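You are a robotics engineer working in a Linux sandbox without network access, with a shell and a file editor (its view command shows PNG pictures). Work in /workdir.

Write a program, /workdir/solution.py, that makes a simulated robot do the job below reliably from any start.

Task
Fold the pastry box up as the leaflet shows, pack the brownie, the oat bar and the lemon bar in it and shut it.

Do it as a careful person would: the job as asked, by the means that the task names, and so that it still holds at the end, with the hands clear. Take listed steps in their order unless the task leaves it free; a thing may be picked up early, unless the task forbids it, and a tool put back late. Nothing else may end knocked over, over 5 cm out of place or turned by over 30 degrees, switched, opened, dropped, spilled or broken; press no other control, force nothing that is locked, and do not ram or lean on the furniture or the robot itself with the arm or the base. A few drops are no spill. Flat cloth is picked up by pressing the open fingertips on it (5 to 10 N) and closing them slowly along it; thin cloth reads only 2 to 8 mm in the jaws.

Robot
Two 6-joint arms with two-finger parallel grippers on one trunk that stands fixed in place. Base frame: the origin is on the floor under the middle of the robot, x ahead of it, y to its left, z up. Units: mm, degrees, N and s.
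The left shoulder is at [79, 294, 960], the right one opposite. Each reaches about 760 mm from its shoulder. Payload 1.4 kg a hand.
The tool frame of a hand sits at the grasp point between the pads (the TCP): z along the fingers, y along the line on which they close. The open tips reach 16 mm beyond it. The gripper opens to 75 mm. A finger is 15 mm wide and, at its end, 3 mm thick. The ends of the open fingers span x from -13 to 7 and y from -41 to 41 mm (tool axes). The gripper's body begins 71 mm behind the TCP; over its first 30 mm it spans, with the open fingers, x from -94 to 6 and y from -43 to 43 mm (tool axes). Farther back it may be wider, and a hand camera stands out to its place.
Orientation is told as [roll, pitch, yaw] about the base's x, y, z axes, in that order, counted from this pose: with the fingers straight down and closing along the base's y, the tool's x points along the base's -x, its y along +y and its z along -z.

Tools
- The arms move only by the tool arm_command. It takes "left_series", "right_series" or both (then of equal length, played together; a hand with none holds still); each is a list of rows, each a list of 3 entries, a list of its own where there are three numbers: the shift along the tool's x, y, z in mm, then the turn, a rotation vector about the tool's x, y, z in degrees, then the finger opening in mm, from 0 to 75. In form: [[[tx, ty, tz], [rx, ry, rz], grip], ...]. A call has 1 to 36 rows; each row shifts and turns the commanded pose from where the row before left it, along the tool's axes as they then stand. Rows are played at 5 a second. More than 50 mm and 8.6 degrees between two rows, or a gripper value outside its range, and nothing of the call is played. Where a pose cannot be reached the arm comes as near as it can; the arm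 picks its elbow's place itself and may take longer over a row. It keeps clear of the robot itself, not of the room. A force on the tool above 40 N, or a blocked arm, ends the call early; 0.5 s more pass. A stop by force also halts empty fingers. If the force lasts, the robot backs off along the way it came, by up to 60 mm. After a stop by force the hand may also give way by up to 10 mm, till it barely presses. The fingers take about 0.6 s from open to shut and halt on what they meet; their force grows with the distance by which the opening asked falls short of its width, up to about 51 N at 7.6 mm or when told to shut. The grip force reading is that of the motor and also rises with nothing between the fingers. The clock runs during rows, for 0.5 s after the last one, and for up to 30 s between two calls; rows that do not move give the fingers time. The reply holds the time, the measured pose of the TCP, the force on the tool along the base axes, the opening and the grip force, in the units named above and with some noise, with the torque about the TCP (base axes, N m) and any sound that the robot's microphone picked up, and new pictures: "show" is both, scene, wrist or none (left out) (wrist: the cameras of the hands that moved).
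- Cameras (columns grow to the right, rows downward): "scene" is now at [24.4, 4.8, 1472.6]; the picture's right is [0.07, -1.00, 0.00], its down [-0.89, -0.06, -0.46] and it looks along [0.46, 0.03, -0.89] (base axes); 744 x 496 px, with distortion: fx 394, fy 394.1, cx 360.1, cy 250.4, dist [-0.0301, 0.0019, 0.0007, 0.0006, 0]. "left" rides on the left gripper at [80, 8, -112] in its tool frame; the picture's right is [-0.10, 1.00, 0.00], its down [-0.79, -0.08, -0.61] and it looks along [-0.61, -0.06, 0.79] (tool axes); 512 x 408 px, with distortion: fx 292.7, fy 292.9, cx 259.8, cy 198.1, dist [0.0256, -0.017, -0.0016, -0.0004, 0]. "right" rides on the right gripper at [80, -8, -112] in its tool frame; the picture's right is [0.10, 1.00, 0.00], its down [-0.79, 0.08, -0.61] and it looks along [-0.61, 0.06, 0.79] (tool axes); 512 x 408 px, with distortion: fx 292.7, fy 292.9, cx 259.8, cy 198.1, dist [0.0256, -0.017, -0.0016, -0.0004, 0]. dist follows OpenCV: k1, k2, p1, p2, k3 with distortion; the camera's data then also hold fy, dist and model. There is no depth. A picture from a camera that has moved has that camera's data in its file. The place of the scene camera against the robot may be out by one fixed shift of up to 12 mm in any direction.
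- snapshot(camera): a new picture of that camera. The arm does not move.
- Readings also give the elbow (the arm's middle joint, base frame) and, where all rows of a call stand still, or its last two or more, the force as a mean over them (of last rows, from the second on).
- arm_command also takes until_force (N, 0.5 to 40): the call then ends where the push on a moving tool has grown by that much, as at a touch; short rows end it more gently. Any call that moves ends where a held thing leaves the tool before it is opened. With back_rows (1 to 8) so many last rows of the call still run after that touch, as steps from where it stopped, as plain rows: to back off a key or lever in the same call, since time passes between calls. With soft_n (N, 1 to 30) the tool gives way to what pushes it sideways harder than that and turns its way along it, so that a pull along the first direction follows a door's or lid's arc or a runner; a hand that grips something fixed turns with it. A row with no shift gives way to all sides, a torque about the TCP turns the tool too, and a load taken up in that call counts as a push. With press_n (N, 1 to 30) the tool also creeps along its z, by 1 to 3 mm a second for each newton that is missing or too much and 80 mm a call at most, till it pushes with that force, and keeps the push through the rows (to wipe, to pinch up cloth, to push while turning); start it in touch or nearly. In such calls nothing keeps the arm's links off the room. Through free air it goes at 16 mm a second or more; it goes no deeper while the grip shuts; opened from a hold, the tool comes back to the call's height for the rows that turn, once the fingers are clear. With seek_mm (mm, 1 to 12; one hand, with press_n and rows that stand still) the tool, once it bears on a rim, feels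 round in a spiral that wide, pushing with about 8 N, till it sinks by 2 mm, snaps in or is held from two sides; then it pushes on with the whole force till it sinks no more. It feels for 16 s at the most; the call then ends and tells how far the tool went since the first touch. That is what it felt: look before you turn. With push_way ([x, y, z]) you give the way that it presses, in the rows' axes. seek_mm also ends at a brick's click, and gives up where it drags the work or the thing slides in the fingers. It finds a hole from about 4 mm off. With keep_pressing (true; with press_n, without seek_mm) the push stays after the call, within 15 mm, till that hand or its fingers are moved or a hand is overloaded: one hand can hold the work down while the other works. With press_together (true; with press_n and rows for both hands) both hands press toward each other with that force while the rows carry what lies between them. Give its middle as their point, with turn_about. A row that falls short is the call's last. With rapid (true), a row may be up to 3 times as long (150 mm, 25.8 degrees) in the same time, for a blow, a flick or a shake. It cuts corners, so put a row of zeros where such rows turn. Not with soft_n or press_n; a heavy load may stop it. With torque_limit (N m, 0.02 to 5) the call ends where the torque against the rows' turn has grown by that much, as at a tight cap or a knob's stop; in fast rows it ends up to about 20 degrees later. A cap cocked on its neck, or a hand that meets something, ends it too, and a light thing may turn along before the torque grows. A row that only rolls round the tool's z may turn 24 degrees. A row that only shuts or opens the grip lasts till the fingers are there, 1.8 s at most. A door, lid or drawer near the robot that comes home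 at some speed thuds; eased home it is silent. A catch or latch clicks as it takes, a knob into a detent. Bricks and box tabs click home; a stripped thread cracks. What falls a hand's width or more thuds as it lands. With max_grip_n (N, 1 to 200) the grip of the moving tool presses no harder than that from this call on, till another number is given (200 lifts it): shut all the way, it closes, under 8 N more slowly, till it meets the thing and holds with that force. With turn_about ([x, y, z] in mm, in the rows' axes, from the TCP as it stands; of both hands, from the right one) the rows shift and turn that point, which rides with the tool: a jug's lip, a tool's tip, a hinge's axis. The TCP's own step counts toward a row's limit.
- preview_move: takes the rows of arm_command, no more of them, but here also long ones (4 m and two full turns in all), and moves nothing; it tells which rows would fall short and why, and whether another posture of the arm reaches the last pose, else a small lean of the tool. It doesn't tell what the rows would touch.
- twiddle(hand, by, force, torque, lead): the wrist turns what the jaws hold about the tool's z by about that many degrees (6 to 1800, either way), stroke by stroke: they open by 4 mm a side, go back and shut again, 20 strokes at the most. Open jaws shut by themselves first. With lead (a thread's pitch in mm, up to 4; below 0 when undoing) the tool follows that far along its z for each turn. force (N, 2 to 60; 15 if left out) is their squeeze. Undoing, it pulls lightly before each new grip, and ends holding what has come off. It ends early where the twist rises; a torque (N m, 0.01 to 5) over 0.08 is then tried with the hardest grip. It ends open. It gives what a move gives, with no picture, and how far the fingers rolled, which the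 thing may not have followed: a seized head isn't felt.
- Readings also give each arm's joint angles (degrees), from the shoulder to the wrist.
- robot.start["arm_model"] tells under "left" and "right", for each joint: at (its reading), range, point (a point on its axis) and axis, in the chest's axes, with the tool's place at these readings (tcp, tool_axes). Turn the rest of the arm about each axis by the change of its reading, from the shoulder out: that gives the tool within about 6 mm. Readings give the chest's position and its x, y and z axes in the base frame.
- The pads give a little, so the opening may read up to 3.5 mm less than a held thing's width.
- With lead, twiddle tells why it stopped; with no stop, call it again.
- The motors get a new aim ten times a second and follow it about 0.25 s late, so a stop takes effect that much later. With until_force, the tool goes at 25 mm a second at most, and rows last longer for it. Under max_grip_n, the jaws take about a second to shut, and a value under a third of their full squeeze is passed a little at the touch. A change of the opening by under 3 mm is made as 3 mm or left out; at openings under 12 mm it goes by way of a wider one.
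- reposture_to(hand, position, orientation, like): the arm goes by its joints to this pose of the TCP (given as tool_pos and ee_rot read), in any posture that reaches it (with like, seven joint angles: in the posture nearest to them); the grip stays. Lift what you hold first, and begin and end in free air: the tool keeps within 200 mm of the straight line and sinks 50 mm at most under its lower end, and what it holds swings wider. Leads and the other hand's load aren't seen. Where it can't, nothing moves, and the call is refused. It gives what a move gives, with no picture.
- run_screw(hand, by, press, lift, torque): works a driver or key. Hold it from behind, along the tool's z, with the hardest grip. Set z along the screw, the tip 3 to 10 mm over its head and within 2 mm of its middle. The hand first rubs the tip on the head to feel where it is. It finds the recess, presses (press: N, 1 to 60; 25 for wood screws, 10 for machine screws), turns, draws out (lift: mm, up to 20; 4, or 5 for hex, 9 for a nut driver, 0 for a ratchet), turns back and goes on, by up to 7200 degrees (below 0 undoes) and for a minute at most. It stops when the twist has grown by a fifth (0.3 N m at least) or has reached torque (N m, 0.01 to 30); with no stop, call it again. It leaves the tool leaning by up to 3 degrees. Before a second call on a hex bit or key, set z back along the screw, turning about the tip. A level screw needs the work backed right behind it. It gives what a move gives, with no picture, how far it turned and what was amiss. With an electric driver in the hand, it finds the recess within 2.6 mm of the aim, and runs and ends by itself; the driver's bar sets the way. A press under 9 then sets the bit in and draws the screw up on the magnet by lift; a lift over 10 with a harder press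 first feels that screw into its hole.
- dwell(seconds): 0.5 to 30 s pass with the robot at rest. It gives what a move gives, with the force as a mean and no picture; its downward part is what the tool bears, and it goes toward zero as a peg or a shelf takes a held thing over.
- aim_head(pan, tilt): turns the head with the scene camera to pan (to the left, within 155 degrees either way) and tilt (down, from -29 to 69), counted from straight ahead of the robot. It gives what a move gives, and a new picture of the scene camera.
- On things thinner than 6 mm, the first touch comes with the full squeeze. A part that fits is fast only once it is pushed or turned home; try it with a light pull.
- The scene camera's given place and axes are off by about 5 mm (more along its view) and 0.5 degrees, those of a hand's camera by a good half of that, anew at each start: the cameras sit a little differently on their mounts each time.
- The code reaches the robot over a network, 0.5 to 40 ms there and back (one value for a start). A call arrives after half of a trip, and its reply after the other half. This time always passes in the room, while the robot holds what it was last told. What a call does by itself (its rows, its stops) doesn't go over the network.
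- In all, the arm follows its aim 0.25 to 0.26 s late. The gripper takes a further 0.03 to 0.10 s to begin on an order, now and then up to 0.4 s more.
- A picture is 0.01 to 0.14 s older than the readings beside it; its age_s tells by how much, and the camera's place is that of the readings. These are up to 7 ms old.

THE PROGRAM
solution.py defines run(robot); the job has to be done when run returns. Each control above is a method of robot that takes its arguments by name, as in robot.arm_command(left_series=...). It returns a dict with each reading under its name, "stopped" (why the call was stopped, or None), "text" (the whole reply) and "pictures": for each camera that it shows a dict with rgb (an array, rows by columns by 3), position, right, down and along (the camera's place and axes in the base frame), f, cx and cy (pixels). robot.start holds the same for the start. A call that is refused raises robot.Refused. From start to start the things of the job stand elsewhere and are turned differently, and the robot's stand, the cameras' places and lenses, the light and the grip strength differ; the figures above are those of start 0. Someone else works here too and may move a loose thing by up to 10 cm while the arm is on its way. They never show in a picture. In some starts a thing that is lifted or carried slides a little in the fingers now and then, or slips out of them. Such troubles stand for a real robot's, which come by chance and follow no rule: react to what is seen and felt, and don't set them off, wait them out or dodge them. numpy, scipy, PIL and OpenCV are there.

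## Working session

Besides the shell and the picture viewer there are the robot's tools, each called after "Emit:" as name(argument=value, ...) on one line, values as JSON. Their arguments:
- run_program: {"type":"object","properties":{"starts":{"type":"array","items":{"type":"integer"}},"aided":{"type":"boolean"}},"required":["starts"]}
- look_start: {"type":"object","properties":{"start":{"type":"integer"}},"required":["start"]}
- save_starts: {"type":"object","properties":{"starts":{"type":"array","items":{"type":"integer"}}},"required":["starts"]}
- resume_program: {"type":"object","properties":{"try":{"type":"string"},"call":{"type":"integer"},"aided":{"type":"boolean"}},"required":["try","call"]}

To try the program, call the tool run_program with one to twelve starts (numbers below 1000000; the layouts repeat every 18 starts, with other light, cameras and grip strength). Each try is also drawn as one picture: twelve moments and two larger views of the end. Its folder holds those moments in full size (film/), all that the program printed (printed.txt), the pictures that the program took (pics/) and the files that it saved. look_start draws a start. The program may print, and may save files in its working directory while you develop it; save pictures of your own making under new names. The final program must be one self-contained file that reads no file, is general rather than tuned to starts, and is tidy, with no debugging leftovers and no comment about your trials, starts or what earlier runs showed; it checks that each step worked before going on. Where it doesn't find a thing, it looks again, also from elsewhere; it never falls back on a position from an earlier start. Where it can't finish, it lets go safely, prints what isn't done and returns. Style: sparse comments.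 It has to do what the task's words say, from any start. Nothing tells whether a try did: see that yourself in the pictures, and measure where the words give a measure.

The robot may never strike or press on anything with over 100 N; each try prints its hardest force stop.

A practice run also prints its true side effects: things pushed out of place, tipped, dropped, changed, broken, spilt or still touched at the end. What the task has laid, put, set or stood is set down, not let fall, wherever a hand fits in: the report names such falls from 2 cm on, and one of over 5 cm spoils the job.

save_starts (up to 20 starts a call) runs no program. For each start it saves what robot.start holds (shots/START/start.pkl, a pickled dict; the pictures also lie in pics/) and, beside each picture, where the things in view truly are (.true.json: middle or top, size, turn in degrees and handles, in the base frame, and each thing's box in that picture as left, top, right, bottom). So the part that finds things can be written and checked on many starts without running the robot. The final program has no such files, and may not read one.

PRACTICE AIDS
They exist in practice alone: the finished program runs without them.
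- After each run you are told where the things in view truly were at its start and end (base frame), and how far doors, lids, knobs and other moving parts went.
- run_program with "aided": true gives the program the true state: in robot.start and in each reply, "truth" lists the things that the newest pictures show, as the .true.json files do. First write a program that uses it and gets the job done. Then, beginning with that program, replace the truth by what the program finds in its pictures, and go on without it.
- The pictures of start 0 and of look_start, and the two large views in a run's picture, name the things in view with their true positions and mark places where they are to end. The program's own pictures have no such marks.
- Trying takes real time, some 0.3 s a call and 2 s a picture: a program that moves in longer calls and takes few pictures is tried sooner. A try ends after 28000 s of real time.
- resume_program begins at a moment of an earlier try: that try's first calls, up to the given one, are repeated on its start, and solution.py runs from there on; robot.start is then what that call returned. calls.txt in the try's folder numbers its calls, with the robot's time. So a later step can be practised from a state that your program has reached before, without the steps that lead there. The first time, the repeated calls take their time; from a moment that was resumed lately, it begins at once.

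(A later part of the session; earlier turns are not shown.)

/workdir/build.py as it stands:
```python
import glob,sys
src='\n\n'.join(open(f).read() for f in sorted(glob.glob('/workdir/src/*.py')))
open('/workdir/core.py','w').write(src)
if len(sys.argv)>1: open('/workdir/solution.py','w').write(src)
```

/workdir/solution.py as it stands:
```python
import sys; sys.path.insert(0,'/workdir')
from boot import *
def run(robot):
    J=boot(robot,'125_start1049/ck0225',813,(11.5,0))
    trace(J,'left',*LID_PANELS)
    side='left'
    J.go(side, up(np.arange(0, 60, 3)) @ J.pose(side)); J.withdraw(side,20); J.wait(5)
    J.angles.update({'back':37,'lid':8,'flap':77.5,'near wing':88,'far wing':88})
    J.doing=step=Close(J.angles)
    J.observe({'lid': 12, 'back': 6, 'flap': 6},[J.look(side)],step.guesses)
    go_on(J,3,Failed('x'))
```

```bash
cd /workdir && cp solution.py dev_resume1049.py && cp bak/final124.py solution.py && cat src/h_cakes.py && cat src/l_run.py
```

```text
# ---------------------------------------------------------------- moving the cakes

# Pitch, the toe's height (the camera under the hand has to clear the table), its depth past the cake's end, and cost.
STANCES = np.array([(33, 5, 18, 16), (44, 5, 18, 17.5), (50, 5, 14, 18), (55, 9, 11, 19), (57, 12.5, 11, 22), (59, 16, 11, 25),
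                    (57, 12.5, 6, 36), (59, 16, 6, 39)])


def grasps(name, rough):
    """Poses of a hand that holds a cake, in the cake's frame, and their costs.

    Pitch adds to the reach; rough grasps add more by taking the cake at its near end, askew or lengthwise.
    """
    def by_its_end(yaws, across, along, skews):
        stances = STANCES[STANCES[:, 1] < height - 7]
        yaw, stance, skew = combinations(yaws, range(len(stances)), skews).T
        pitch, low, depth, cost = stances[stance.astype(int)].T
        s, c = sind(abs(skew)), cosd(skew)
        x = depth + (across * s - along * c) / 2
        y = np.sign(skew) * (across / c + 2 * x * s / c - along * s - across * c) / 4
        return turn(Z, yaw - skew) @ tip_at(vec(x, y, low), 0, pitch, point=TOE), cost + abs(skew) / 3

    length, width, height = CAKES[name]
    yaws = range(0, 360, 90 if length == width else 180)
    yaw, pitch = combinations(yaws, (0, 12, 24, 33, 41)).T
    found = [(turn(Z, yaw) @ tip_at(vec(0.35 * pitch - 11, 0, 4.5), 0, pitch, point=TOE), pitch / 8)]
    if rough:
        found.append(by_its_end(yaws, width, length, np.linspace(-1, 1, 5) * (18 if length == width else 28)))
    if rough and width < length < 72:
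        poses, cost = by_its_end((90, 270), length, width, [0])
        found.append((poses, cost + 14))
    return [np.concatenate(column) for column in zip(*found)]


def squared(grip):
    """A grasp once the jaws have turned the cake square between them."""
    T = turn(Z, -wrap(yaw_of(grip), 90)) @ grip
    return T @ move(0, -(origin(T) * T[..., :3, 1]).sum(-1), 0)


def span(name, grip):
    return abs(squared(grip)[..., :3, 1]) @ CAKES[name]


def way_in(name, grip, rows=(4, 3, 3, 3)):
    """A path to a grasp: from above, or along the table where the cake hardly fits between the jaws."""
    tight = (span(name, grip) > 65) | (abs(wrap(yaw_of(grip), 90)) > 5)
    above, low, behind = through([(35, 35, 24), (13, 4, 24), (4, 0, 18), (1, 0, 7), (0, 0, 0)], rows)
    along = low[:, None] * Z + behind[:, None] * unit(grip[..., None, :3, 0] * (1, 1, 0))
    return frame(np.where(tight[..., None, None], along, above[:, None] * Z)) @ grip[..., None, :, :]


def cake_points(name, T):
    return apply(T, combinations((-0.5, -0.17, 0.17, 0.5), (-0.5, 0, 0.5), (0.3, 1)) * CAKES[name])


def half_extent(name, T):
    return abs(T[..., :2, :2]) @ CAKES[name][:2] / 2


def slots(name):
    """Places for a cake in the tray and their costs: best toward a corner, but well clear of the lid's wings and flap."""
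    x, y, yaw = combinations(np.linspace(-1, 1, 13), np.linspace(-1, 1, 13), (0, 90, 180, 270)).T
    play = (76, 74) - half_extent(name, turn(Z, yaw))
    across, along = ((1 - abs(vec(x, y))) * play).T
    return move(3 + x * play[:, 0], 6 + y * play[:, 1], CARD) @ turn(Z, yaw), (across + along) / 3 + 2 * (7 - across).clip(0)


def sweeps(side, name, cake):
    """Strokes with the flat of the shut fingers, where the cake goes once it lies flush with them, and their costs."""
    options = combinations((1, -1), range(-10, 46, 11), (15, 25, 35), (0, 15, 30, 45), (35, 50, 65, 90, 120))
    way, swivel, beyond, bend, length = options.T[..., None]
    yaw = heading(side, origin(cake)) + way * (swivel + bend * np.linspace(0, 1, 16))
    along, ahead = vec(cosd(yaw), sind(yaw), 0), vec(-way * sind(yaw), way * cosd(yaw), 0)
    turned = yaw - yaw[:, :1] + wrap(yaw[:, :1] - yaw_of(cake), 90)
    R = turn(Z, yaw_of(cake) + turned)
    corners = cake_points(name, cake) - origin(cake)
    first = corners[(ahead[:, 0] @ corners.T).argmin(1), None]
    start = origin(cake) + beyond[..., None] * along[:, :1] + ((first * ahead[:, :1]).sum(-1, keepdims=True) - 9) * ahead[:, :1]
    steps = (cosd(22) * ahead - sind(22) * along) * length[..., None] / 15
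    tips = start + np.cumsum(steps, 1) - steps[:, :1]
    centres = tips - (beyond[..., None] - 4) * along + abs(ahead[:, :1] @ R[:, 0, :3, :3]) @ CAKES[name][:, None] / 2 * ahead
    # Only the fingers' last 30 mm are low enough to push, and a cake turns by about a degree for each millimetre.
    doubt = (abs(beyond - (first * along[:, :1]).sum(-1) - 16) - 14).clip(0) + (abs(turned[:, -1:]) - 1.1 * (length - 9)).clip(0)
    return frame(tips + 6 * Z) @ attitude(yaw, 65) @ turn(Z, 90 * way) @ frame(-TOE), frame(centres) @ R, (length / 8 + doubt)[:, 0]


def footprint(P):
    """Points taken down onto the table and thinned out."""
    return np.unique((P.reshape(-1, 3) * (1, 1, 0) / 10).round(), axis=0) * 10 + TABLE * Z


class Carrier(Surveyor):
    """Moves cakes out of the way and into the box."""

    def cake_room(self, name, T):
        """How far a cake at T keeps from the standing card and the other cakes."""
        card = surface(self.angles, 16)
        points = [apply(self.box, card[card[:, 2] > 8]), [(0, 0, 0)]]
        points += [cake_points(other, pose) for other, pose in self.all_cakes().items() if other != name]
        return cake_block(name, T).distance(np.vstack(points)).min(-1)

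    def grasp_margins(self, side, name, T, grips, spare=75):
        """For each place of a cake and each grasp, how much room the hand has with its jaws so much wider than the cake."""
        poses = T[:, None, None] @ way_in(name, grips, 1)[:, (0, 1, 4), :]
        if T[0, 2, 3] > TABLE + 1:
            poses = up(vec(30, 12, 0)) @ poses
        opening = np.minimum(span(name, grips) + spare, 75)[:, None]
        return np.minimum(self.margin(side, poses, opening, self.box, self.angles, [name]).min(-1), 15)

    def best_move(self, name, targets, cost):
        """The hand and the grasp for taking a cake to one of the targets, and that target."""
        parking = len(targets) and targets[0, 2, 3] < TABLE + 1
        grips, effort = grasps(name, rough=parking)
        effort = effort + self.whim(len(effort))
        room = np.minimum(1.5 * self.cake_room(name, targets) - 6, 15)
        best = np.argsort(cost - 1.5 * room + 1000 * (room <= 0))[:min(1200, (room > 0).sum())]
        targets, cost, room = targets[best], cost[best], room[best]
        moves = []
        for side in SIDE:
            pick = self.grasp_margins(side, name, self.cakes[name][None], grips)[0]
            for i in np.argsort(effort - pick + 1000 * (pick <= 0))[:min(8, (pick > 0).sum(), len(targets))]:
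                margin = np.minimum(self.grasp_margins(side, name, targets, squared(grips[i:i + 1]), 12)[:, 0], room)
                score = np.where(margin > 5 * parking, 1.5 * margin + pick[i] - cost - effort[i], -np.inf)
                moves.append((score.max(), side, grips[i], targets[score.argmax()]))
        best = max(moves, key=lambda found: found[0], default=[-np.inf])
        return best[1:] if np.isfinite(best[0]) else None

    def free_places(self, name, reserved):
        """Other places on the table for a cake, and their distances from the box and from the reserved points."""
        u, v, yaw = combinations(range(-456, 500, 24), range(55, 420, 24), range(0, 180, 30)).T
        T, now = self.table @ move(u, v, 0) @ turn(Z, yaw), self.cakes[name]
        other = (norm(origin(T) - origin(now)) > 25) | (abs(wrap(yaw_of(T) - yaw_of(now), 90)) > 20)
        T = T[other & (norm(origin(T) - (150, 0, TABLE)) < 620) & (self.room_gap(origin(T)[:, None] + 20 * Z, 0) > 50)]
        taken = footprint(np.vstack([reserved, apply(self.box, surface(self.angles))]))
        gap = np.concatenate([cake_block(name, part).distance(taken).min(-1) for part in np.array_split(T, 10)])
        T, gap = T[gap > 26], gap[gap > 26]
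        return join(T, T @ turn(Z, 180)), np.tile(gap, 2)

    def park(self, name, reserved=np.zeros((0, 3)), onward=None):
        """Sets a cake down clear of the reserved points, where it is easy to take up and on to one of the onward places.

        A cake that can't be taken has its way cleared or is raked instead. Tells whether any of this could be done.
        """
        T, gap = self.free_places(name, reserved)
        grips, effort = (a[1::2] for a in grasps(name, False))
        handy = []
        for side in SIDE:
            margins = self.grasp_margins(side, name, T[:len(T) // 2], grips)
            if onward is not None:
                margins = np.minimum(margins, self.grasp_margins(side, name, onward, grips, 12).max(0, initial=-60))
            handy.append((margins - effort).max(1))
        cost = norm(origin(T) - origin(self.cakes[name])) / 25 - np.minimum(gap, 110 if len(reserved) else 50) / 4
        cost += (100 - self.inland(origin(T))).clip(0) / 5 + 15 * CHEST.hides(origin(self.eye), origin(T), 20)
        cost -= np.tile(np.max(handy, 0).clip(-60), 2) * (0.5 if onward is None else 2)
        if self.carry(name, T, cost):
            return True
        centre, order = origin(self.cakes[name]), self.nearest_first()
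        for fan in (0, 45):
            bearing, swivel, distance = combinations([heading(side, centre) for side in SIDE], np.linspace(-fan, fan, 11), range(60, 250, 20)).T
            lanes = centre - vec(distance * cosd(bearing + swivel), distance * sind(bearing + swivel), 0)
            for other in order[:order.index(name)]:
                if cake_block(other, self.cakes[other]).distance(lanes).min() < 18:
                    return self.park(other, np.vstack([reserved, lanes]))
            if self.rake(name):
                return True
        return False

    def far_off(self, name):
        grips = self.cakes[name] @ grasps(name, False)[0]
        return max(self.margin(side, grips, 75, touch=[name]).max() for side in SIDE) < -15

    def nearest_first(self):
        return sorted(self.cakes, key=lambda name: norm(origin(self.cakes[name])[:2]))

    def open_slots(self, name):
        """The slots that a hand can put a cake in, if it holds it right, and their costs."""
        places, cost = slots(name)
        free = self.cake_room(name, self.box @ places) > 4
        if free.any():
            grips, _ = grasps(name, False)
            free[free] = np.max([self.grasp_margins(side, name, self.box @ places[free], grips, 12) for side in SIDE], (0, 2)) > 0
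        return places[free], cost[free]

    def best_slots(self, name):
        """The open slots that leave room for the cakes still to come, and their costs."""
        places, cost = self.open_slots(name)
        for other in sorted(set(self.cakes) - {name}):
            later, _ = self.open_slots(other)
            gaps = abs(origin(places)[:, None] - origin(later))[..., :2] - half_extent(name, places)[:, None] - half_extent(other, later)
            room = np.minimum(gaps.max(-1), self.cake_room(other, self.box @ later)).max(1, initial=0)
            enough = room >= min(13, room.max(initial=0) - 2)
            places, cost = places[enough], (cost + (19 - room).clip(0))[enough]
        return self.box @ places, cost

    def pack(self, name):
        """Packs a cake or brings it nearer to that; tells whether it could."""
        places, cost = self.best_slots(name)
        if not self.carry(name, places, cost):
            return len(places) > 0 and self.park(name, onward=places)
        self.packed[name] = inv(self.box) @ self.cakes.pop(name)
        self.observe()
        return True

    def tidy(self):
        """Shifts a packed cake that lies where a wing or the flap comes down; tells whether it did."""
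        for name in sorted(set(self.packed) - self.tidied):
            T, shown, seen = self.trace(self.last_view, name, self.greys['scene'], self.box @ self.packed[name], (5, 5, 10))
            x, y, _ = cake_points(name, inv(self.box) @ T).T
            self.note('tidy', name, x.min(), x.max(), y.min(), shown, seen)
            if shown > 0.45 and max(abs(x).max(), -y.min()) > 82:
                self.tidied.add(name)
                self.cakes[name] = T
                del self.packed[name]
                try:
                    shifted = self.carry(name, *self.best_slots(name))
                finally:
                    if name in self.cakes and not self.load:
                        self.packed[name] = inv(self.box) @ self.cakes.pop(name)
                if shifted:
                    self.observe()
                    return True
        return False

    def come_to(self, side, name, T, opening):
        """Takes a hand to T and finds the cake anew with its camera."""
        self.stand_aside(OTHER[side], avoid=self.hands[side].spheres(T, opening))
        self.fly(side, T, opening)
        view, before = self.look(side), self.cakes[name]
        self.greys[side] = table_shade(view, origin(before))
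        cake, shown, seen = self.trace(view, name, self.greys[side], before, (8, 8, 30))
        self.note('close', name, cake, origin(cake) - origin(before), shown, seen, view)
        if seen > 0.25:
            if shown < 0.4 * seen:
                self.lose(name)
                raise Moved(f'the {name} has been moved')
            self.cakes[name] = cake

    def strokes(self, name, cake):
        """The strokes that can be made at a cake there, best first: score, hand, path and where the cake goes."""
        grips, effort = grasps(name, True)
        card, found = apply(self.box, surface(self.angles, 16)), []

        def room(cakes):
            gaps = self.cake_room(name, cakes), cake_block(name, cakes).distance(card).min(-1)
            return np.min([*gaps, self.room_gap(origin(cakes)[..., None, :] + 20 * Z, 40), self.inland(origin(cakes)) - 45], 0)

        for side in SIDE:
            paths, cakes, cost = sweeps(side, name, cake)
            poses = join(up(30) @ paths[:, :1], paths[:, ::3], up(35) @ back_off(paths[:, -1:], 22))
            margin = self.margin(side, poses, 0, self.box, self.angles, [name]).min(1).clip(None, 10)
            for i in np.flatnonzero((margin > 1) & (cost < 30)):
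                if room(cakes[i, 5::5]).min() > min(10, room(cake) - 4):
                    then = max((self.grasp_margins(hand, name, cakes[i, -1:], grips) - effort / 2).max() for hand in SIDE)
                    found.append((margin[i] + then - cost[i], side, paths[i], cakes[i, -1]))
        return sorted(found, key=lambda stroke: -stroke[0])

    def rake(self, name):
        """Sweeps a cake that no hand can take to a better place; tells whether there was a way to."""
        strokes = self.strokes(name, self.cakes[name])[:10]
        if not strokes:
            return False
        scores = [stroke[0] for stroke in strokes]
        if scores[0] < -5:  # it takes a second stroke
            scores = [max([then[0] for then in self.strokes(name, cake)] + [score - 20]) for score, _, _, cake in strokes]
        score, side, path, cake = strokes[np.argmax(scores - self.whim(len(scores)))]
        self.note('rake', name, side, self.cakes[name], cake, score)
        before = origin(self.cakes[name])
        self.come_to(side, name, up(30) @ path[0], 0)
        shift = origin(self.cakes[name]) - before
        if norm(shift) < 14:
            path, self.busy[side] = frame(shift) @ path, None
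            self.go(side, join(up(vec(20, 12, 6, 2)) @ path[0], path, path[-1]))
            self.cakes[name] = cake
            self.go(side, up(vec(0, 2, 10, 20, 35)) @ path[-1] @ move(vec(-4, -8, -10, -10, -10), 0, vec(0, -2, -8, -14, -22)))
            del self.busy[side]
            self.lose(name)
            self.seek_cakes()
        return True

    def carry(self, name, targets, cost):
        """Takes a cake to the best of the targets; tells whether it could reach one."""
        for _ in range(4):
            found = self.best_move(name, targets, cost)
            if found is None:
                return False
            side, grip, target = found
            planned = self.cakes[name] @ grip
            self.note('carry', name, side, self.cakes[name], target, apply(grip, TOE), np.degrees(np.arccos(-grip[2, 2])))
            self.stand_aside(OTHER[side], avoid=self.hands[side].spheres(line(planned, up(60) @ target @ grip, 60, 30), 75))
            self.come_to(side, name, self.cakes[name] @ way_in(name, grip)[0], 75)
            T = self.cakes[name] @ grip
            if max(apart(T, planned)) < 12 and self.grasp_margins(side, name, self.cakes[name][None], grip[None]).min() > -3:
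                break
        else:
            raise Failed(f'cannot get hold of the {name}')
        self.take_up(side, name, grip)
        self.set_down(target, wary=self.setbacks < 3)
        return True

    def take_up(self, side, name, grip):
        T, self.busy[side] = self.cakes[name] @ grip, None
        self.go(side, self.cakes[name] @ way_in(name, grip))
        if (origin(self.pose(side)) - origin(T))[2] > 6:
            raise Failed(f'a finger has come down on the {name}')
        # The jaws overshoot their limit by a few newtons, and a soft cake keeps a dent from 7 N on.
        for attempt, limit in enumerate((4, 6) if name == HARD_CAKE else (2, 2, 2.5)):
            if attempt:
                self.go(side, T, [self.opening(side) + 10] * 2)
            self.go(side, T, [0] * 8, max_grip_n=limit)
            self.note('gripped', self.opening(side), self.squeeze(side))
            if self.squeeze(side) > 1.8 or self.opening(side) < 0.7 * span(name, grip):
                break
        self.load = side, name, squared(grip)
        self.check_hold()
        self.go(side, up(vec(3, 8, 14, 18)) @ T, carrying=True)
        self.check_hold()

    def look_below(self, target):
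        """With a cake in the hand: raises if something near its target has been moved."""
        side, held, _ = self.load
        scene = self.make_sure(side)
        near = {name: T for name, T in self.cakes.items() if name != held and norm(origin(T) - origin(target)) < 170}
        view = self.look(side) if near else None
        for name, T in near.items():
            if self.gone(scene, name, self.greys['scene'], T) or view.sees(origin(T)[None])[0] and self.gone(view, name, table_shade(view, origin(T)), T):
                self.lose(name)
                raise Moved(f'the {name} has been moved')

    def set_down(self, target, wary=False):
        side, name, grip = self.load
        lift = 70 if target[2, 3] > TABLE + 1 else 30
        self.fly(side, up(lift) @ target @ grip)
        self.check_hold()
        if wary:
            self.look_below(target)
        self.go(side, up(np.r_[np.arange(lift, 8, -8), 5, 2, 0, -1, -1]) @ target @ grip, carrying=True)
        self.note('lowered', self.opening(side))
        self.check_hold()
        self.set_grip(side, self.opening(side) + 14, 4)
        self.cakes[name], self.load = target, None
        self.go(side, up(np.linspace(4, max(lift, 35), 6)) @ target @ grip, max_grip_n=200)
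        del self.busy[side]

    def holds_cake(self):
        side, name, grip = self.load
        return self.opening(side) > 0.7 * span(name, grip) and self.squeeze(side) > 0.5

    def check_hold(self):
        if not self.holds_cake():
            raise Slipped(f'the {self.load[1]} is not in the hand')

    def load_margin(self, T):
        """How much room the carried cake has with the hand at T."""
        _, name, grip = self.load
        cake = T @ inv(grip)
        P = cake_points(name, cake)
        return 2 * np.min([self.cake_room(name, cake), self.room_gap(P, 0), CHEST.distance(P).min(-1), P[..., 2].min(-1) - TABLE - 11], 0)
# ---------------------------------------------------------------- the job

# How the front wall lies if its tabs have come out of their slots again.
SPRUNG = ({'front': 51, 'top': 38, 'inner': 70}, {'front': 20, 'top': 38, 'inner': 66})


class Job(Planner):
    placed = False

    def advance(self):
        """Does the next thing; tells whether there was any."""
        steps = remaining(self.angles)
        if not steps:
            return False
        if self.missing():
            self.seek_cakes()
        if any(self.park(name) for name in self.nearest_first() if self.far_off(name)):
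            return True
        least, self.placed = 1 if self.placed else 4, False
        step = next((s for s in (remaining(self.angles, shift)[0] for shift in range(4)) if self.can(s, least)), None)
        if step is None:
            self.place_for(steps)
            self.placed = True
        elif isinstance(step, Close) and self.cakes:
            if not any(self.pack(name) for name in self.nearest_first()):
                self.place_for(steps, list(self.cakes))
        elif not (isinstance(step, Close) and self.tidy()):
            self.perform(step)
        return True

    def unload(self):
        """Puts a cake that is still in the hand back, or else down where it is."""
        side, name, grip = self.load
        self.wait(1)
        if self.holds_cake():
            with contextlib.suppress(Failed):
                return self.set_down(self.cakes[name])
        if self.holds_cake():
            height = origin(self.pose(side) @ inv(grip))[2] - TABLE
            with contextlib.suppress(Failed):
                self.go(side, up(-np.linspace(0, height, 20)) @ self.pose(side), until_force=8)
        self.load, self.cakes[name] = None, self.pose(side) @ inv(grip)
        self.lose(name)

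    def let_go(self):
        """Sets down what the hands hold and draws them out, the working hand before its helper."""
        if self.load:
            self.unload()
        for side, way in reversed(list(self.busy.items())):
            with contextlib.suppress(Failed):
                if way is None:
                    self.go(side, self.pose(side))
                else:
                    i = np.argmin(sum(apart(way, self.pose(side))))
                    self.go(side, join(line(self.hands[side].aim, way[i], 6, 3), way[i // 2:i + 1][::-1]))
            with contextlib.suppress(Failed):
                self.set_grip(side, max(self.opening(side) + 16, 36) if self.opening(side) > 0.8 else 0, 4, max_grip_n=200)
                self.withdraw(side, 55)
        self.busy = {}
        self.angles = {**self.angles, 'tilt': 0}

    def recover(self, trouble):
        self.let_go()
        step, guesses = self.doing, SPRUNG if isinstance(trouble, WallMissed) else ()
        if step:
            for side in SIDE:
                self.stand_aside(side, card=apply(self.box, step.swept))
            fixed = WALLS if locked(self.angles) else ('top',)
            loose = {name: 12 for name in step.touch if name not in fixed and (name == step.name or name not in EARS + WINGS)}
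            self.observe(loose, guesses=(*step.guesses, *guesses))
            step.review(self.angles)
        else:
            self.observe(guesses=guesses)
        self.doing = None

    def work(self):
        self.survey()
        troubles, upset = 0, None
        for _ in range(110):
            try:
                if upset:
                    self.recover(upset)
                upset = None
                if not self.advance():
                    return
                self.setbacks = 0
            except Failed as trouble:
                self.note('TROUBLE', trouble)
                troubles, self.setbacks, upset = troubles + 1, self.setbacks + 1, upset or trouble
                if troubles > 20 or self.setbacks > 9:
                    raise
        raise Failed('it takes too many attempts')


def run(robot):
    job = Job(robot)
    try:
        job.work()
    except Exception as trouble:
        with contextlib.suppress(robot.Refused):
            job.let_go()
        undone = [step.name for step in remaining(job.angles)] + [name for name in CAKES if name not in job.packed]
        print(f'Gave up, as {trouble}. Not folded or packed:', ', '.join(undone))
```

```bash
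cd /workdir && cat fake.py dry.sh boot.py t9.py && ls runs | tail -20 && ls ck | head; df -h /workdir | tail -1; free -m
```

```text
# kinematic stand-in for the robot: checks planning and reach on all layouts
import sys,pickle,time,core
from core import *
import dev
from dev import fmt
class Fake:
    class Refused(Exception): pass
    def __init__(s):
        s.start=pickle.load(open('/workdir/shots/0/start.pkl','rb')); s.r=dict(s.start); s.T={k:read_pose(s.start,k) for k in SIDE}; s.n=0; s.rows=0; s.held={}; s.put('left',tip_at(vec(250,380,950),15)); s.put('right',tip_at(vec(200,-170,950),43)); s.start=dict(s.r)
    def put(s,k,T):
        s.T[k]=T; s.r[k+'_tool_pos']=origin(T); s.r[k+'_ee_rot']=Rotation.from_matrix((T@DOWN)[:3,:3]).as_euler('xyz',degrees=True); s.r['stopped']=None
    def arm_command(s,**a):
        s.n+=1
        for k in SIDE:
            for t,r,g in a.get(k+'_series',[]):
                s.put(k,s.T[k]@nudge(np.r_[t,r])); s.r[k+'_opening']=max(g,s.held.get(k,2.5)); s.r[k+'_gripper_force']=10; s.r[k+'_ft_force']=[0,0,14]; s.rows+=1
                sl=slack(joints_for(k,s.T[k]))
                if sl<0: print('   !! limit',k,round(sl,1),joints_for(k,s.T[k]))
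        s.r['heard']='click, click'; return dict(s.r)
    def dwell(s,seconds): s.n+=1; return dict(s.r)
def make(layout,cls,verbose=True):
    L=pickle.load(open('/workdir/layouts.pkl','rb'))[layout]
    class F(cls):
        def observe(s,loose=None,views=(),guesses=()): s.clear_view(apply(s.box,surface(s.angles,60)))
        def make_sure(s,side): pass
        calibrated_at=None
        def look(s,c): return None
        def follow(s): pass
        def take_aim(s,side): pass
        def look_below(s,T): pass
        def narrow(s,side,o): s.set_grip(side,o)
        def has_come_to(s,*a): return True
        def come_to(s,side,name,T,o): s.stand_aside(OTHER[side],avoid=s.hands[side].spheres(T,o)); s.fly(side,T,o); s.robot.held={side:CAKES[name][1]} if o else {}
        def lose(s,name): pass
        def seek_cakes(s): pass
        def set_down(s,*a,**k): cls.set_down(s,*a,**k); s.robot.held={}
        def approach(s,side,T,opening,*a,**k): s.robot.held[side]=9 if a==(45,) and opening==30 else 2.5; cls.approach(s,side,T,opening,*a,**k)
        def note(s,*w):
            if verbose and w[0] not in ('pinched','squeezed','clamped','turned','pressed','lifted','wall','gripped','lowered','closing','seated','rubbed'): print(' ',*map(fmt,w),flush=True)
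    J=F(Fake()); J.box,J.table,J.leaflet,J.cakes=L['box'],L['table'],L['leaflet'],dict(L['cakes']); J.blocks=furniture(J.table)+[leaflet_block(J.leaflet)]; J.eye=frame((24,5,1472))
    for h in J.hands.values(): h.lens=np.eye(4)
    return J
Hand.leaning=lambda s,T,force,point: T+0*frame(force)
_seat=Seat.do
def seat(s,job,*a):
    try: _seat(s,job,*a)
    except Failed as e:
        if 'missed the top' not in str(e): raise
    job.angles=s.after; return {}
Seat.do=seat
def state(lay,i,verbose=True):
    J=make(lay,Job,verbose); J.box,J.angles,J.cakes,J.packed,T,g=pickle.load(open('/workdir/dry/%d_%d.pkl'%(lay,i),'rb'))
    for k in SIDE: J.robot.put(k,T[k]); J.hands[k].command=T[k]; J.hands[k].grip=g[k]; J.robot.r[k+'_opening']=g[k]
    J.reading=dict(J.robot.r); return J
#!/bin/bash
export OMP_NUM_THREADS=1 OPENBLAS_NUM_THREADS=1
printf "%s\n" ${@:-$(seq 0 17)} | xargs -P2 -I{} sh -c 'python3 t2.py {} > dry/{}.txt 2>&1'
for i in ${@:-$(seq 0 17)}; do echo $i $(grep -c slide dry/$i.txt)s $(grep -c drag dry/$i.txt)d $(grep -c carry dry/$i.txt)c $(grep -c 'rake ' dry/$i.txt)t $(grep -c limit dry/$i.txt)L $(grep -c FAILED dry/$i.txt)F $(tail -2 dry/$i.txt | cut -c1-70); done
# sets a job up from another run's calibration and the truth
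from dev import *
def boot(robot,ck,n,err,angles=None):
    to_file()
    J=resume(ck,robot); r=J.robot; r.n=n; r.truth={}; r.take(robot.start)
    J.reading=robot.start
    for c in ('scene','left','right'): r.snapshot(camera=c)
    print(tangles(r)); print({k:(v.get('centre'),v.get('yaw')) for k,v in r.truth.items()})
    print({k:v for k,v in robot.start.items() if k.startswith(('left','right'))})
    J.angles={**{k:90 for k in WALLS},'near wing':88,'far wing':88,'flap':77.5,'grips':0,**{k:v for k,v in tangles(r).items() if k in LID_PANELS},**(angles or {})}
    t=r.truth['front wall']['centre']; b=r.truth['back wall']['centre']; tb=tbox(r)
    if tb is None:
        l,rr=(np.array(r.truth[k]['centre']) for k in ('left side','right side')); tb=on_table(*((l+rr)/2)[:2],atand(*(rr-l)[1::-1]))
    J.box=move(*err,0)@tb
    J.cakes={}; J.packed={k:move(x,y,CARD) for k,(x,y) in zip(CAKES,((45,-45),(-40,-50),(45,0)))}
    for s in SIDE: J.hands[s].grip=0 if J.opening(s)<3 else J.opening(s)
    J.calibrated_at=None; J.last_view=J.look('scene')
    J.forget_aims(SIDE)
    return J
def go_on(J,stop=3,trouble=None):
    count=[0]
    def note2(*w):
        note(J,*w)
        if w[0]=='TROUBLE':
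            count[0]+=1
            if count[0]>=stop: raise SystemError('enough')
    core.Surveyor.note=lambda s,*w:note2(*w); core.Surveyor.survey=lambda s:None
    try:
        if trouble: J.recover(trouble)
        J.work(); print('ALL DONE')
    except (Failed,SystemError) as e: print('GAVE UP',e)
    except Exception:
        import traceback; print('CRASH',traceback.format_exc()[-900:])
    print('final',{k:round(v) for k,v in tangles(J.robot).items()}); quiet(J)
import dev,pickle,sys,glob,time
from core import *
from dev import unpack_view,fmt
from t4 import off
for run in (sorted(glob.glob('runs/123_*'))+sorted(glob.glob('runs/111_*')))[int(sys.argv[1])::2]:
    cks=[(f,pickle.load(open(f,'rb'))[1]) for f in sorted(glob.glob(run+'/ck*.pkl'))[-12:]]
    cks=[f for f,d in cks if not d['packed'] and d['angles'].get('flap',0)>45 and d['angles'].get('back',0)>22 and not d['angles'].get('grips') and len(d['cakes'])==3]
    if not cks: continue
    J=off(cks[-1][5:-4]); out=''; t=time.time()
    for name in J.nearest_first():
        places,cost=J.best_slots(name); m=J.best_move(name,places,cost)
        if not len(places): out+=' | %s NONE'%name; break
        T=m[2] if m else places[cost.argmin()]
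        P=J.packed[name]=inv(J.box)@T; del J.cakes[name]; c=cake_points(name,P)
        out+=' | %s%s x %3.0f..%3.0f y %3.0f..%3.0f r%2.0f n%3d'%(name[0],' ' if m else '!',c[:,0].min(),c[:,0].max(),c[:,1].min(),c[:,1].max(),J.cake_room(name,T),len(places))
    print(run[9:].replace('start',''),out,'%.0fs'%(time.time()-t),flush=True)
123_start1025
123_start1027
123_start1028
123_start1031
123_start1033
124_start1044
124_start1046
124_start1048
124_start1049
124_start1051
124_start1053
124_start1055
124_start1056
124_start1058
124_start1059
124_start1060
124_start1061
125_start1049
126_start1049
127_start1049
/dev/vda        252G  5.8G   76G   8% /
               total        used        free      shared  buff/cache   available
Mem:            3984         360        3353          13         505        3624
Swap:              0           0           0
```

```bash
cd /workdir && sed -i 's/        def lose(s,name): pass/        def lose(s,name): pass\n        def tidy(s): return False/' fake.py && python3 build.py && cat t4.py && cat dev.py && cat t9a.txt t9b.txt; grep -n "def trace" -A32 src/g_survey.py
```

```text
import dev,pickle,core,time
from core import *
from dev import fmt
def off(path):
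    n,d,truth=pickle.load(open(f'/workdir/runs/{path}.pkl','rb')); J=Job.__new__(Job); J.__dict__.update(d); J.__dict__.setdefault('glimpses',{})
    Job.note=lambda s,*w:print(*map(fmt,w)); return J
if __name__=='__main__':
    J=off('111_start322/ck0844'); print(fmt(J.box),fmt(J.angles),J.cakes.keys())
    steps=remaining(J.angles); print([s.name for s in steps]); print(J.rate(steps[-1],J.box[None],3))
    t=time.time(); print(fmt(J.best_place(steps,()))); print(time.time()-t)
    rng=np.random.default_rng(0); boxes=on_table(*rng.uniform((230,-200,-25),(560,260,85),(600,3)).T)
    m=J.rate(steps[-1],boxes,1)[0]; print((m>1).mean(),(m>4).mean(),(m>8).mean(),(m>15).mean())
# development wrapper: call counter, truth, checkpoints
import sys,pickle,os,time
sys.path.insert(0,'/workdir')
import core
from core import *
np.set_printoptions(precision=1,suppress=True,linewidth=200)
class Counted:
    def __init__(s,robot,n=0): s.r=robot; s.n=n; s.start=robot.start; s.Refused=robot.Refused; s.truth={}; s.fresh=[]; s.job=None; s.log=open('log.pkl','wb'); s.take(robot.start)
    def take(s,r):
        for t in r.get('truth') or []:
            if t['name']!='lid': s.truth[t['name'].replace('pastry box ','')]=t
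        if r.get('truth'): s.fresh=[t['name'].replace('pastry box ','') for t in r['truth'] if t['name']!='lid']
    def __getattr__(s,k):
        f=getattr(s.r,k)
        def g(**a):
            s.n+=1
            try: r=f(**a)
            except s.Refused as e: print('  [%d] REFUSED'%s.n,k,e); s.n-=1; raise
            s.take(r)
            J=s.job; pickle.dump((s.n,k,a,{x:v for x,v in r.items() if x not in ('pictures','text','truth')},J and {x:h.command for x,h in J.hands.items()}),s.log); s.log.flush()
            for k2 in r:
                if not k2.startswith(('left','right','chest','head pan','time','text','pictures','truth','stop','taken')) or (k2=='stopped' and r[k2]): print('  [%d]'%s.n,k2,str(r[k2]).replace('the commanded pose is now the measured one','').replace('stopped in ','')[:110])
            for l in r['text'].split('\n'):
                if l.split(':')[0] not in r and 'joints allow' not in l and l.strip(): print('  [%d] TEXT'%s.n,l[:200])
            return r
        return g
def fmt(w):
    if isinstance(w,np.ndarray) and w.shape==(4,4): return '(%.1f %.1f %.0f y%.1f)'%(*origin(w)-(0,0,740),yaw_of(w))
    if isinstance(w,dict): return '{'+' '.join(f'{k}={fmt(v)}' for k,v in w.items())+'}'
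    return '%.1f'%w if isinstance(w,(float,np.floating)) else str(w)
SHORT={'front':'front wall','top':'wall top','inner':'inner wall','back':'back wall','lid':'lid','flap':'lid flap'}
for a,b in (('near','left'),('far','right')): SHORT.update({a+' side':b+' side',a+' front ear':b+' front ear',a+' back ear':b+' back ear',a+' wing':b+' lid wing'})
def tangles(r,fresh=False): return {k:r.truth[v]['now'] for k,v in SHORT.items() if v in r.truth and 'now' in r.truth[v] and (not fresh or v in r.fresh)}
def tbox(r):
    t=r.truth.get('pastry box'); return None if t is None else on_table(*t['centre'][:2],t['yaw'])
def pack_view(v):
    d={k:x for k,x in v.__dict__.items() if k not in ('rgb','colour','red','warm','tint')}; d['png']=cv2.imencode('.png',v.rgb)[1]; return d
def unpack_view(d):
    v=View(dict(rgb=cv2.imdecode(d['png'],1),right=X,down=Y,along=Z,position=(0,0,0),f=1,cx=0,cy=0)); v.__dict__.update(d); return v
def note(s,*w):
    r=s.robot
    if w[0]=='observe':
        _,box,ang,agree,expected,views=w; tb=tbox(r); ta=tangles(r)
        pickle.dump(dict(views=[pack_view(v) for v in views],before=s.box,angles=dict(s.angles),box=box,found=ang,tbox=tb,tangles=ta,fresh=tangles(r,True)),open('obs_%04d.pkl'%r.n,'wb'))
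        w=('observe',box,'%d/%d'%(agree,expected),*['%s %.0f>%.0f (%.0f)'%(k,s.angles.get(k,0),v,ta.get(k,np.nan)) for k,v in ang.items()])
        if tb is not None: w+=('err',np.r_[origin(box)[:2]-origin(tb)[:2],wrap(yaw_of(box)-yaw_of(tb))])
    if w[0]=='close':
        pickle.dump(dict(view=pack_view(w[-1]),name=w[1],near=s.cakes[w[1]],found=w[2],truth=r.truth.get(w[1])),open('close_%04d.pkl'%r.n,'wb')); w=w[:-1]
    if w[0]=='aim':
        pickle.dump(dict(view=pack_view(w[-1]),box=s.box,angles=dict(s.angles)),open('aim_%04d.pkl'%r.n,'wb'))
        if norm(w[1])<2.5: return
        w=('aim',w[1][:2],w[2],w[3][0][:2],w[3][1])
    if w[0]=='still': pickle.dump(dict(view=pack_view(w[-1]),name=w[1],near=s.cakes[w[1]]),open('still_%04d.pkl'%r.n,'wb')); w=w[:-1]
    if w[0] in ('close','cake') and w[1] in r.truth: t=r.truth[w[1]]; w+=('true',np.array(t['centre'][:2]),t['yaw'])
    if w[0]=='sure' and w[1]<1.5 and w[3]>0.8*w[4]: return
    if w[0]=='calibrated': w=w[:-1]
    print('[%d]'%r.n,*map(fmt,w),flush=True)
core.Surveyor.note=note
def save(name,J):
    r,rd=J.robot,J.reading; J.robot=None; J.reading={k:v for k,v in rd.items() if k!='pictures'}
    pickle.dump((r.n,J.__dict__,r.truth),open(name+'.pkl','wb')); J.robot,J.reading=r,rd; print('CHECKPOINT',name,'call',r.n)
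def load(path,robot,cls=None):
    n,d,truth=pickle.load(open(f'/workdir/runs/{path}.pkl','rb')); cls=cls or getattr(core,'Job',Surveyor); J=cls.__new__(cls); J.__dict__.update(d); J.__dict__.setdefault('glimpses',{}); J.__dict__.setdefault('tidied',set()); J.robot=Counted(robot,n); J.robot.truth={**truth,**J.robot.truth}; J.robot.job=J; return J
def quiet(J): J.robot.aim_head(pan=150,tilt=-25)
def begin(robot,cls=None):
    J=(cls or getattr(core,'Job',Planner))(Counted(robot)); J.robot.job=J; return J
def calls(path):
    f=open('/workdir/runs/'+path+'/log.pkl','rb'); out=[]
    while True:
        try: out.append(pickle.load(f))
        except EOFError: return out
_settle=Rig.settle
def settle(s,side):
    c=s.hands[side].command; d,a=apart(c,read_pose(s.reading,side))
    if d>6 or a>2:
        q=joints_for(side,c); S=arm_spheres(side,q,s.opening(side)); g=CHEST.distance(S[:-3])-RADII[:-3]
        print('  [%d] HELD'%s.robot.n,side,'%.1f %.1f'%(d,a),'q',q,'dq',np.delete(s.reading[side+'_joint angles'],2)-q,'tip',apply(c,TIP),'chest',g.argmin(),g.min().round(),'F',s.reading[side+'_ft_force'])
    _settle(s,side)
Rig.settle=settle
_adv=core.Job.advance
def advance(s):
    if hasattr(s.robot,'truth'):
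        r,rd=s.robot,s.reading; s.robot=None; s.reading={k:v for k,v in rd.items() if k!='pictures'}; d=dict(s.__dict__); d['last_view']=pack_view(s.last_view)
        d['hands']={k:copy.copy(h) for k,h in s.hands.items()}
        for h in d['hands'].values(): h.tips=[]
        pickle.dump((r.n,d,r.truth),open('ck%04d.pkl'%r.n,'wb')); s.robot,s.reading=r,rd
        ta=tangles(r); bad={k:'%.0f/%.0f'%(s.angles.get(k,0),v) for k,v in ta.items() if abs(s.angles.get(k,0)-v)>9}
        if bad: print('  off:',bad)
    return _adv(s)
core.Job.advance=advance
def resume(path,robot):
    J=load(path,robot)
    if isinstance(J.last_view,dict): J.last_view=unpack_view(J.last_view)
    return J
def go(robot,path=None,stop=4):
    J=resume(path,robot) if path else begin(robot)
    if path: J.survey=lambda:None
    count=[0]
    def note2(*w):
        note(J,*w)
        if w[0]=='TROUBLE':
            count[0]+=1
            if count[0]>=stop: raise SystemError('enough')
    core.Surveyor.note=lambda s,*w:note2(*w)
    if path:
        del J.survey; core.Surveyor.survey=lambda s:None
    try: J.work(); print('ALL DONE')
    except (Failed,SystemError) as e: print('GAVE UP',e)
    except Exception:
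        import traceback; print('CRASH',traceback.format_exc()[-900:])
    print('final',{k:round(v) for k,v in tangles(J.robot).items()}); quiet(J)

def spy(J,*names):
    J.robot.snapshot(camera='scene'); t=tangles(J.robot,True); return ' '.join('%s=%.1f'%(k,t.get(k,np.nan)) for k in names)
def trace(J,side,*names):
    """prints the truth after every move"""
    play=Rig.play
    def p(s,*a,**k):
        try: play(s,*a,**k)
        finally:
            T=inv(s.box)@s.pose(side); print('   [%d]'%s.robot.n,spy(s,*names),'tip',apply(T,TIP),'o %.1f g %.1f'%(s.opening(side),s.squeeze(side)),np.round(s.reading[side+'_ft_force']))
    Rig.play=p
def one(robot,path):
    J=resume(path,robot); return J
def to_file(): sys.stdout=open('full.txt','w',buffering=1)
_go=go
def go(*a): to_file(); _go(*a)
def until(test):
    """makes the job end when test(job) holds at the start of an advance"""
    adv=core.Job.advance
    def a(s):
        if test(s): raise SystemError('stop here')
        return adv(s)
    core.Job.advance=a
1013  | o  x -55..-10 y  -5.. 80 r15 n372 | b  x  16.. 71 y -60.. -5 r20 n116 | l  x  16.. 61 y  10.. 80 r15 n 16 9s
1022  | l  x -55..-10 y  10.. 80 r15 n426 | b  x -57.. -2 y -68..-13 r22 n 76 | o! x  16.. 61 y -68.. 17 r18 n 54 12s
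1024  | o  x -55..-10 y -68.. 17 r23 n378 | b  x  16.. 71 y -60.. -5 r20 n156 | l  x   2.. 72 y  18.. 63 r12 n 42 8s
1027  | b  x -57.. -2 y -68..-13 r22 n548 | o  x  16.. 61 y  -5.. 80 r15 n120 | l  x -55..-10 y   3.. 73 r16 n 36 10s
1031  | o  x -55..-10 y -68.. 17 r23 n372 | b! x -65..-10 y  25.. 80 r 8 n148 | l  x   2.. 72 y -59..-14 r12 n114 7s
306  | o  x -55..-10 y  -5.. 80 r15 n376 | l  x   2.. 72 y -59..-14 r16 n 76 | b  x   8.. 63 y   9.. 64 r18 n 44 9s
312  | b  x -57.. -2 y  25.. 80 r17 n548 | l  x -55..-10 y -68..  2 r23 n 34 | o  x  16.. 61 y -68.. 17 r20 n 54 7s
319  | b  x -65..-10 y -60.. -5 r26 n544 | o  x -23.. 62 y  26.. 71 r23 n156 | l  x   2.. 72 y -59..-14 r12 n 34 7s
1015  | o  x -55..-10 y -68.. 17 r23 n378 | b  x  16.. 71 y -60.. -5 r20 n156 | l  x  16.. 61 y  10.. 80 r15 n 42 10s
1020  | b  x -65..-10 y -60.. -5 r26 n544 | o  x -23.. 62 y  26.. 71 r23 n156 | l  x  16.. 61 y -68..  2 r23 n 34 5s
1023  | o  x -55..-10 y -68.. 17 r23 n378 | b  x  16.. 71 y -60.. -5 r20 n156 | l  x  16.. 61 y  10.. 80 r15 n 42 11s
1025  | b  x  16.. 71 y -60.. -5 r20 n552 | o  x -17.. 68 y  26.. 71 r24 n172 | l  x -55..-10 y -68..  2 r23 n 52 9s
1028  | o  x -55..-10 y  -5.. 80 r15 n372 | l  x   2.. 72 y -59..-14 r16 n 72 | b  x  16.. 71 y  10.. 65 r20 n 36 6s
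1033  | o  x -55..-10 y -68.. 17 r23 n372 | b  x  -0.. 55 y  25.. 80 r13 n148 | l! x   2.. 72 y -59..-14 r12 n 30 8s
307  | o  x -55..-10 y -68.. 17 r23 n374 | b  x  16.. 71 y -60.. -5 r20 n148 | l  x   2.. 72 y  18.. 63 r12 n 38 12s
310  | l  x -55..-10 y  10.. 80 r15 n422 | b  x -57.. -2 y -68..-13 r22 n 68 | o  x  -6.. 79 y  18.. 63 r 4 n 50 8s
313  | o  x -55..-10 y -68.. 17 r23 n372 | b  x  -0.. 55 y  25.. 80 r13 n148 | l  x  16.. 61 y -68..  2 r23 n 30 11s
316  | b  x -57.. -2 y -68..-13 r22 n544 | l! x -64..-19 y  10.. 80 r14 n 50 | o  x  16.. 61 y  -5.. 80 r15 n 64 11s
330  | b  x -57.. -2 y  25.. 80 r15 n544 | o  x  16.. 61 y -68.. 17 r20 n110 | l  x -55..-10 y -68..  2 r23 n 36 10s
143:    def trace(self, view, name, grey, guess, spread):
144-        def hidden(P):
145-            behind = (self.card_on_ray(view, P) < 0) | self.blocks[-1].hides(origin(view.T), P)
146-            others = {other: T for other, T in self.cakes.items() if other != name}
147-            if self.load:
148-                side, held, grip = self.load
149-                others[held] = self.pose(side) @ inv(grip)
150-            for other, T in others.items():
151-                behind |= cake_block(other, T).hides(origin(view.T), P, 8 if self.load else 0)
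152-            return behind
153-
154-        return fit_cake(view, name, grey, guess, spread, hidden)
155-
156-    def gone(self, view, name, grey, T):
157-        now, shown, seen = self.trace(view, name, grey, T, (5, 5, 10))
158-        if seen > 0.6 and (shown < 0.4 * seen or apart(now, T)[0] > 14): self.note('gone', name, now, shown, seen)
159-        return seen > 0.6 and (shown < 0.4 * seen or apart(now, T)[0] > 14 + 8 * (view.read is not None))
160-
161-    def lose(self, name):
162-        self.lost_at = origin(self.cakes.pop(name))
163-        self.glimpses.pop(name, None)
164-
165-    def seek_cakes(self):
166-        """Looks round for cakes that are missing, first where one was lost, then where the arms have hidden the table."""
167-        points = self.workspace()
168-        points = points[~CHEST.hides(origin(self.eye), points, 10)]
169-        unseen = np.ones(len(points), bool)
170-        for attempt, pan in enumerate((0, 0, 35, -35, 0)):
171-            if self.missing():
172-                near = unseen & (norm(points - self.lost_at) < 160)
173-                wanted = near if attempt < 2 and near.any() else unseen
174-                self.clear_view(points[wanted] if wanted.any() else points)
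175-                view = self.turn_head(pan, 58)
```

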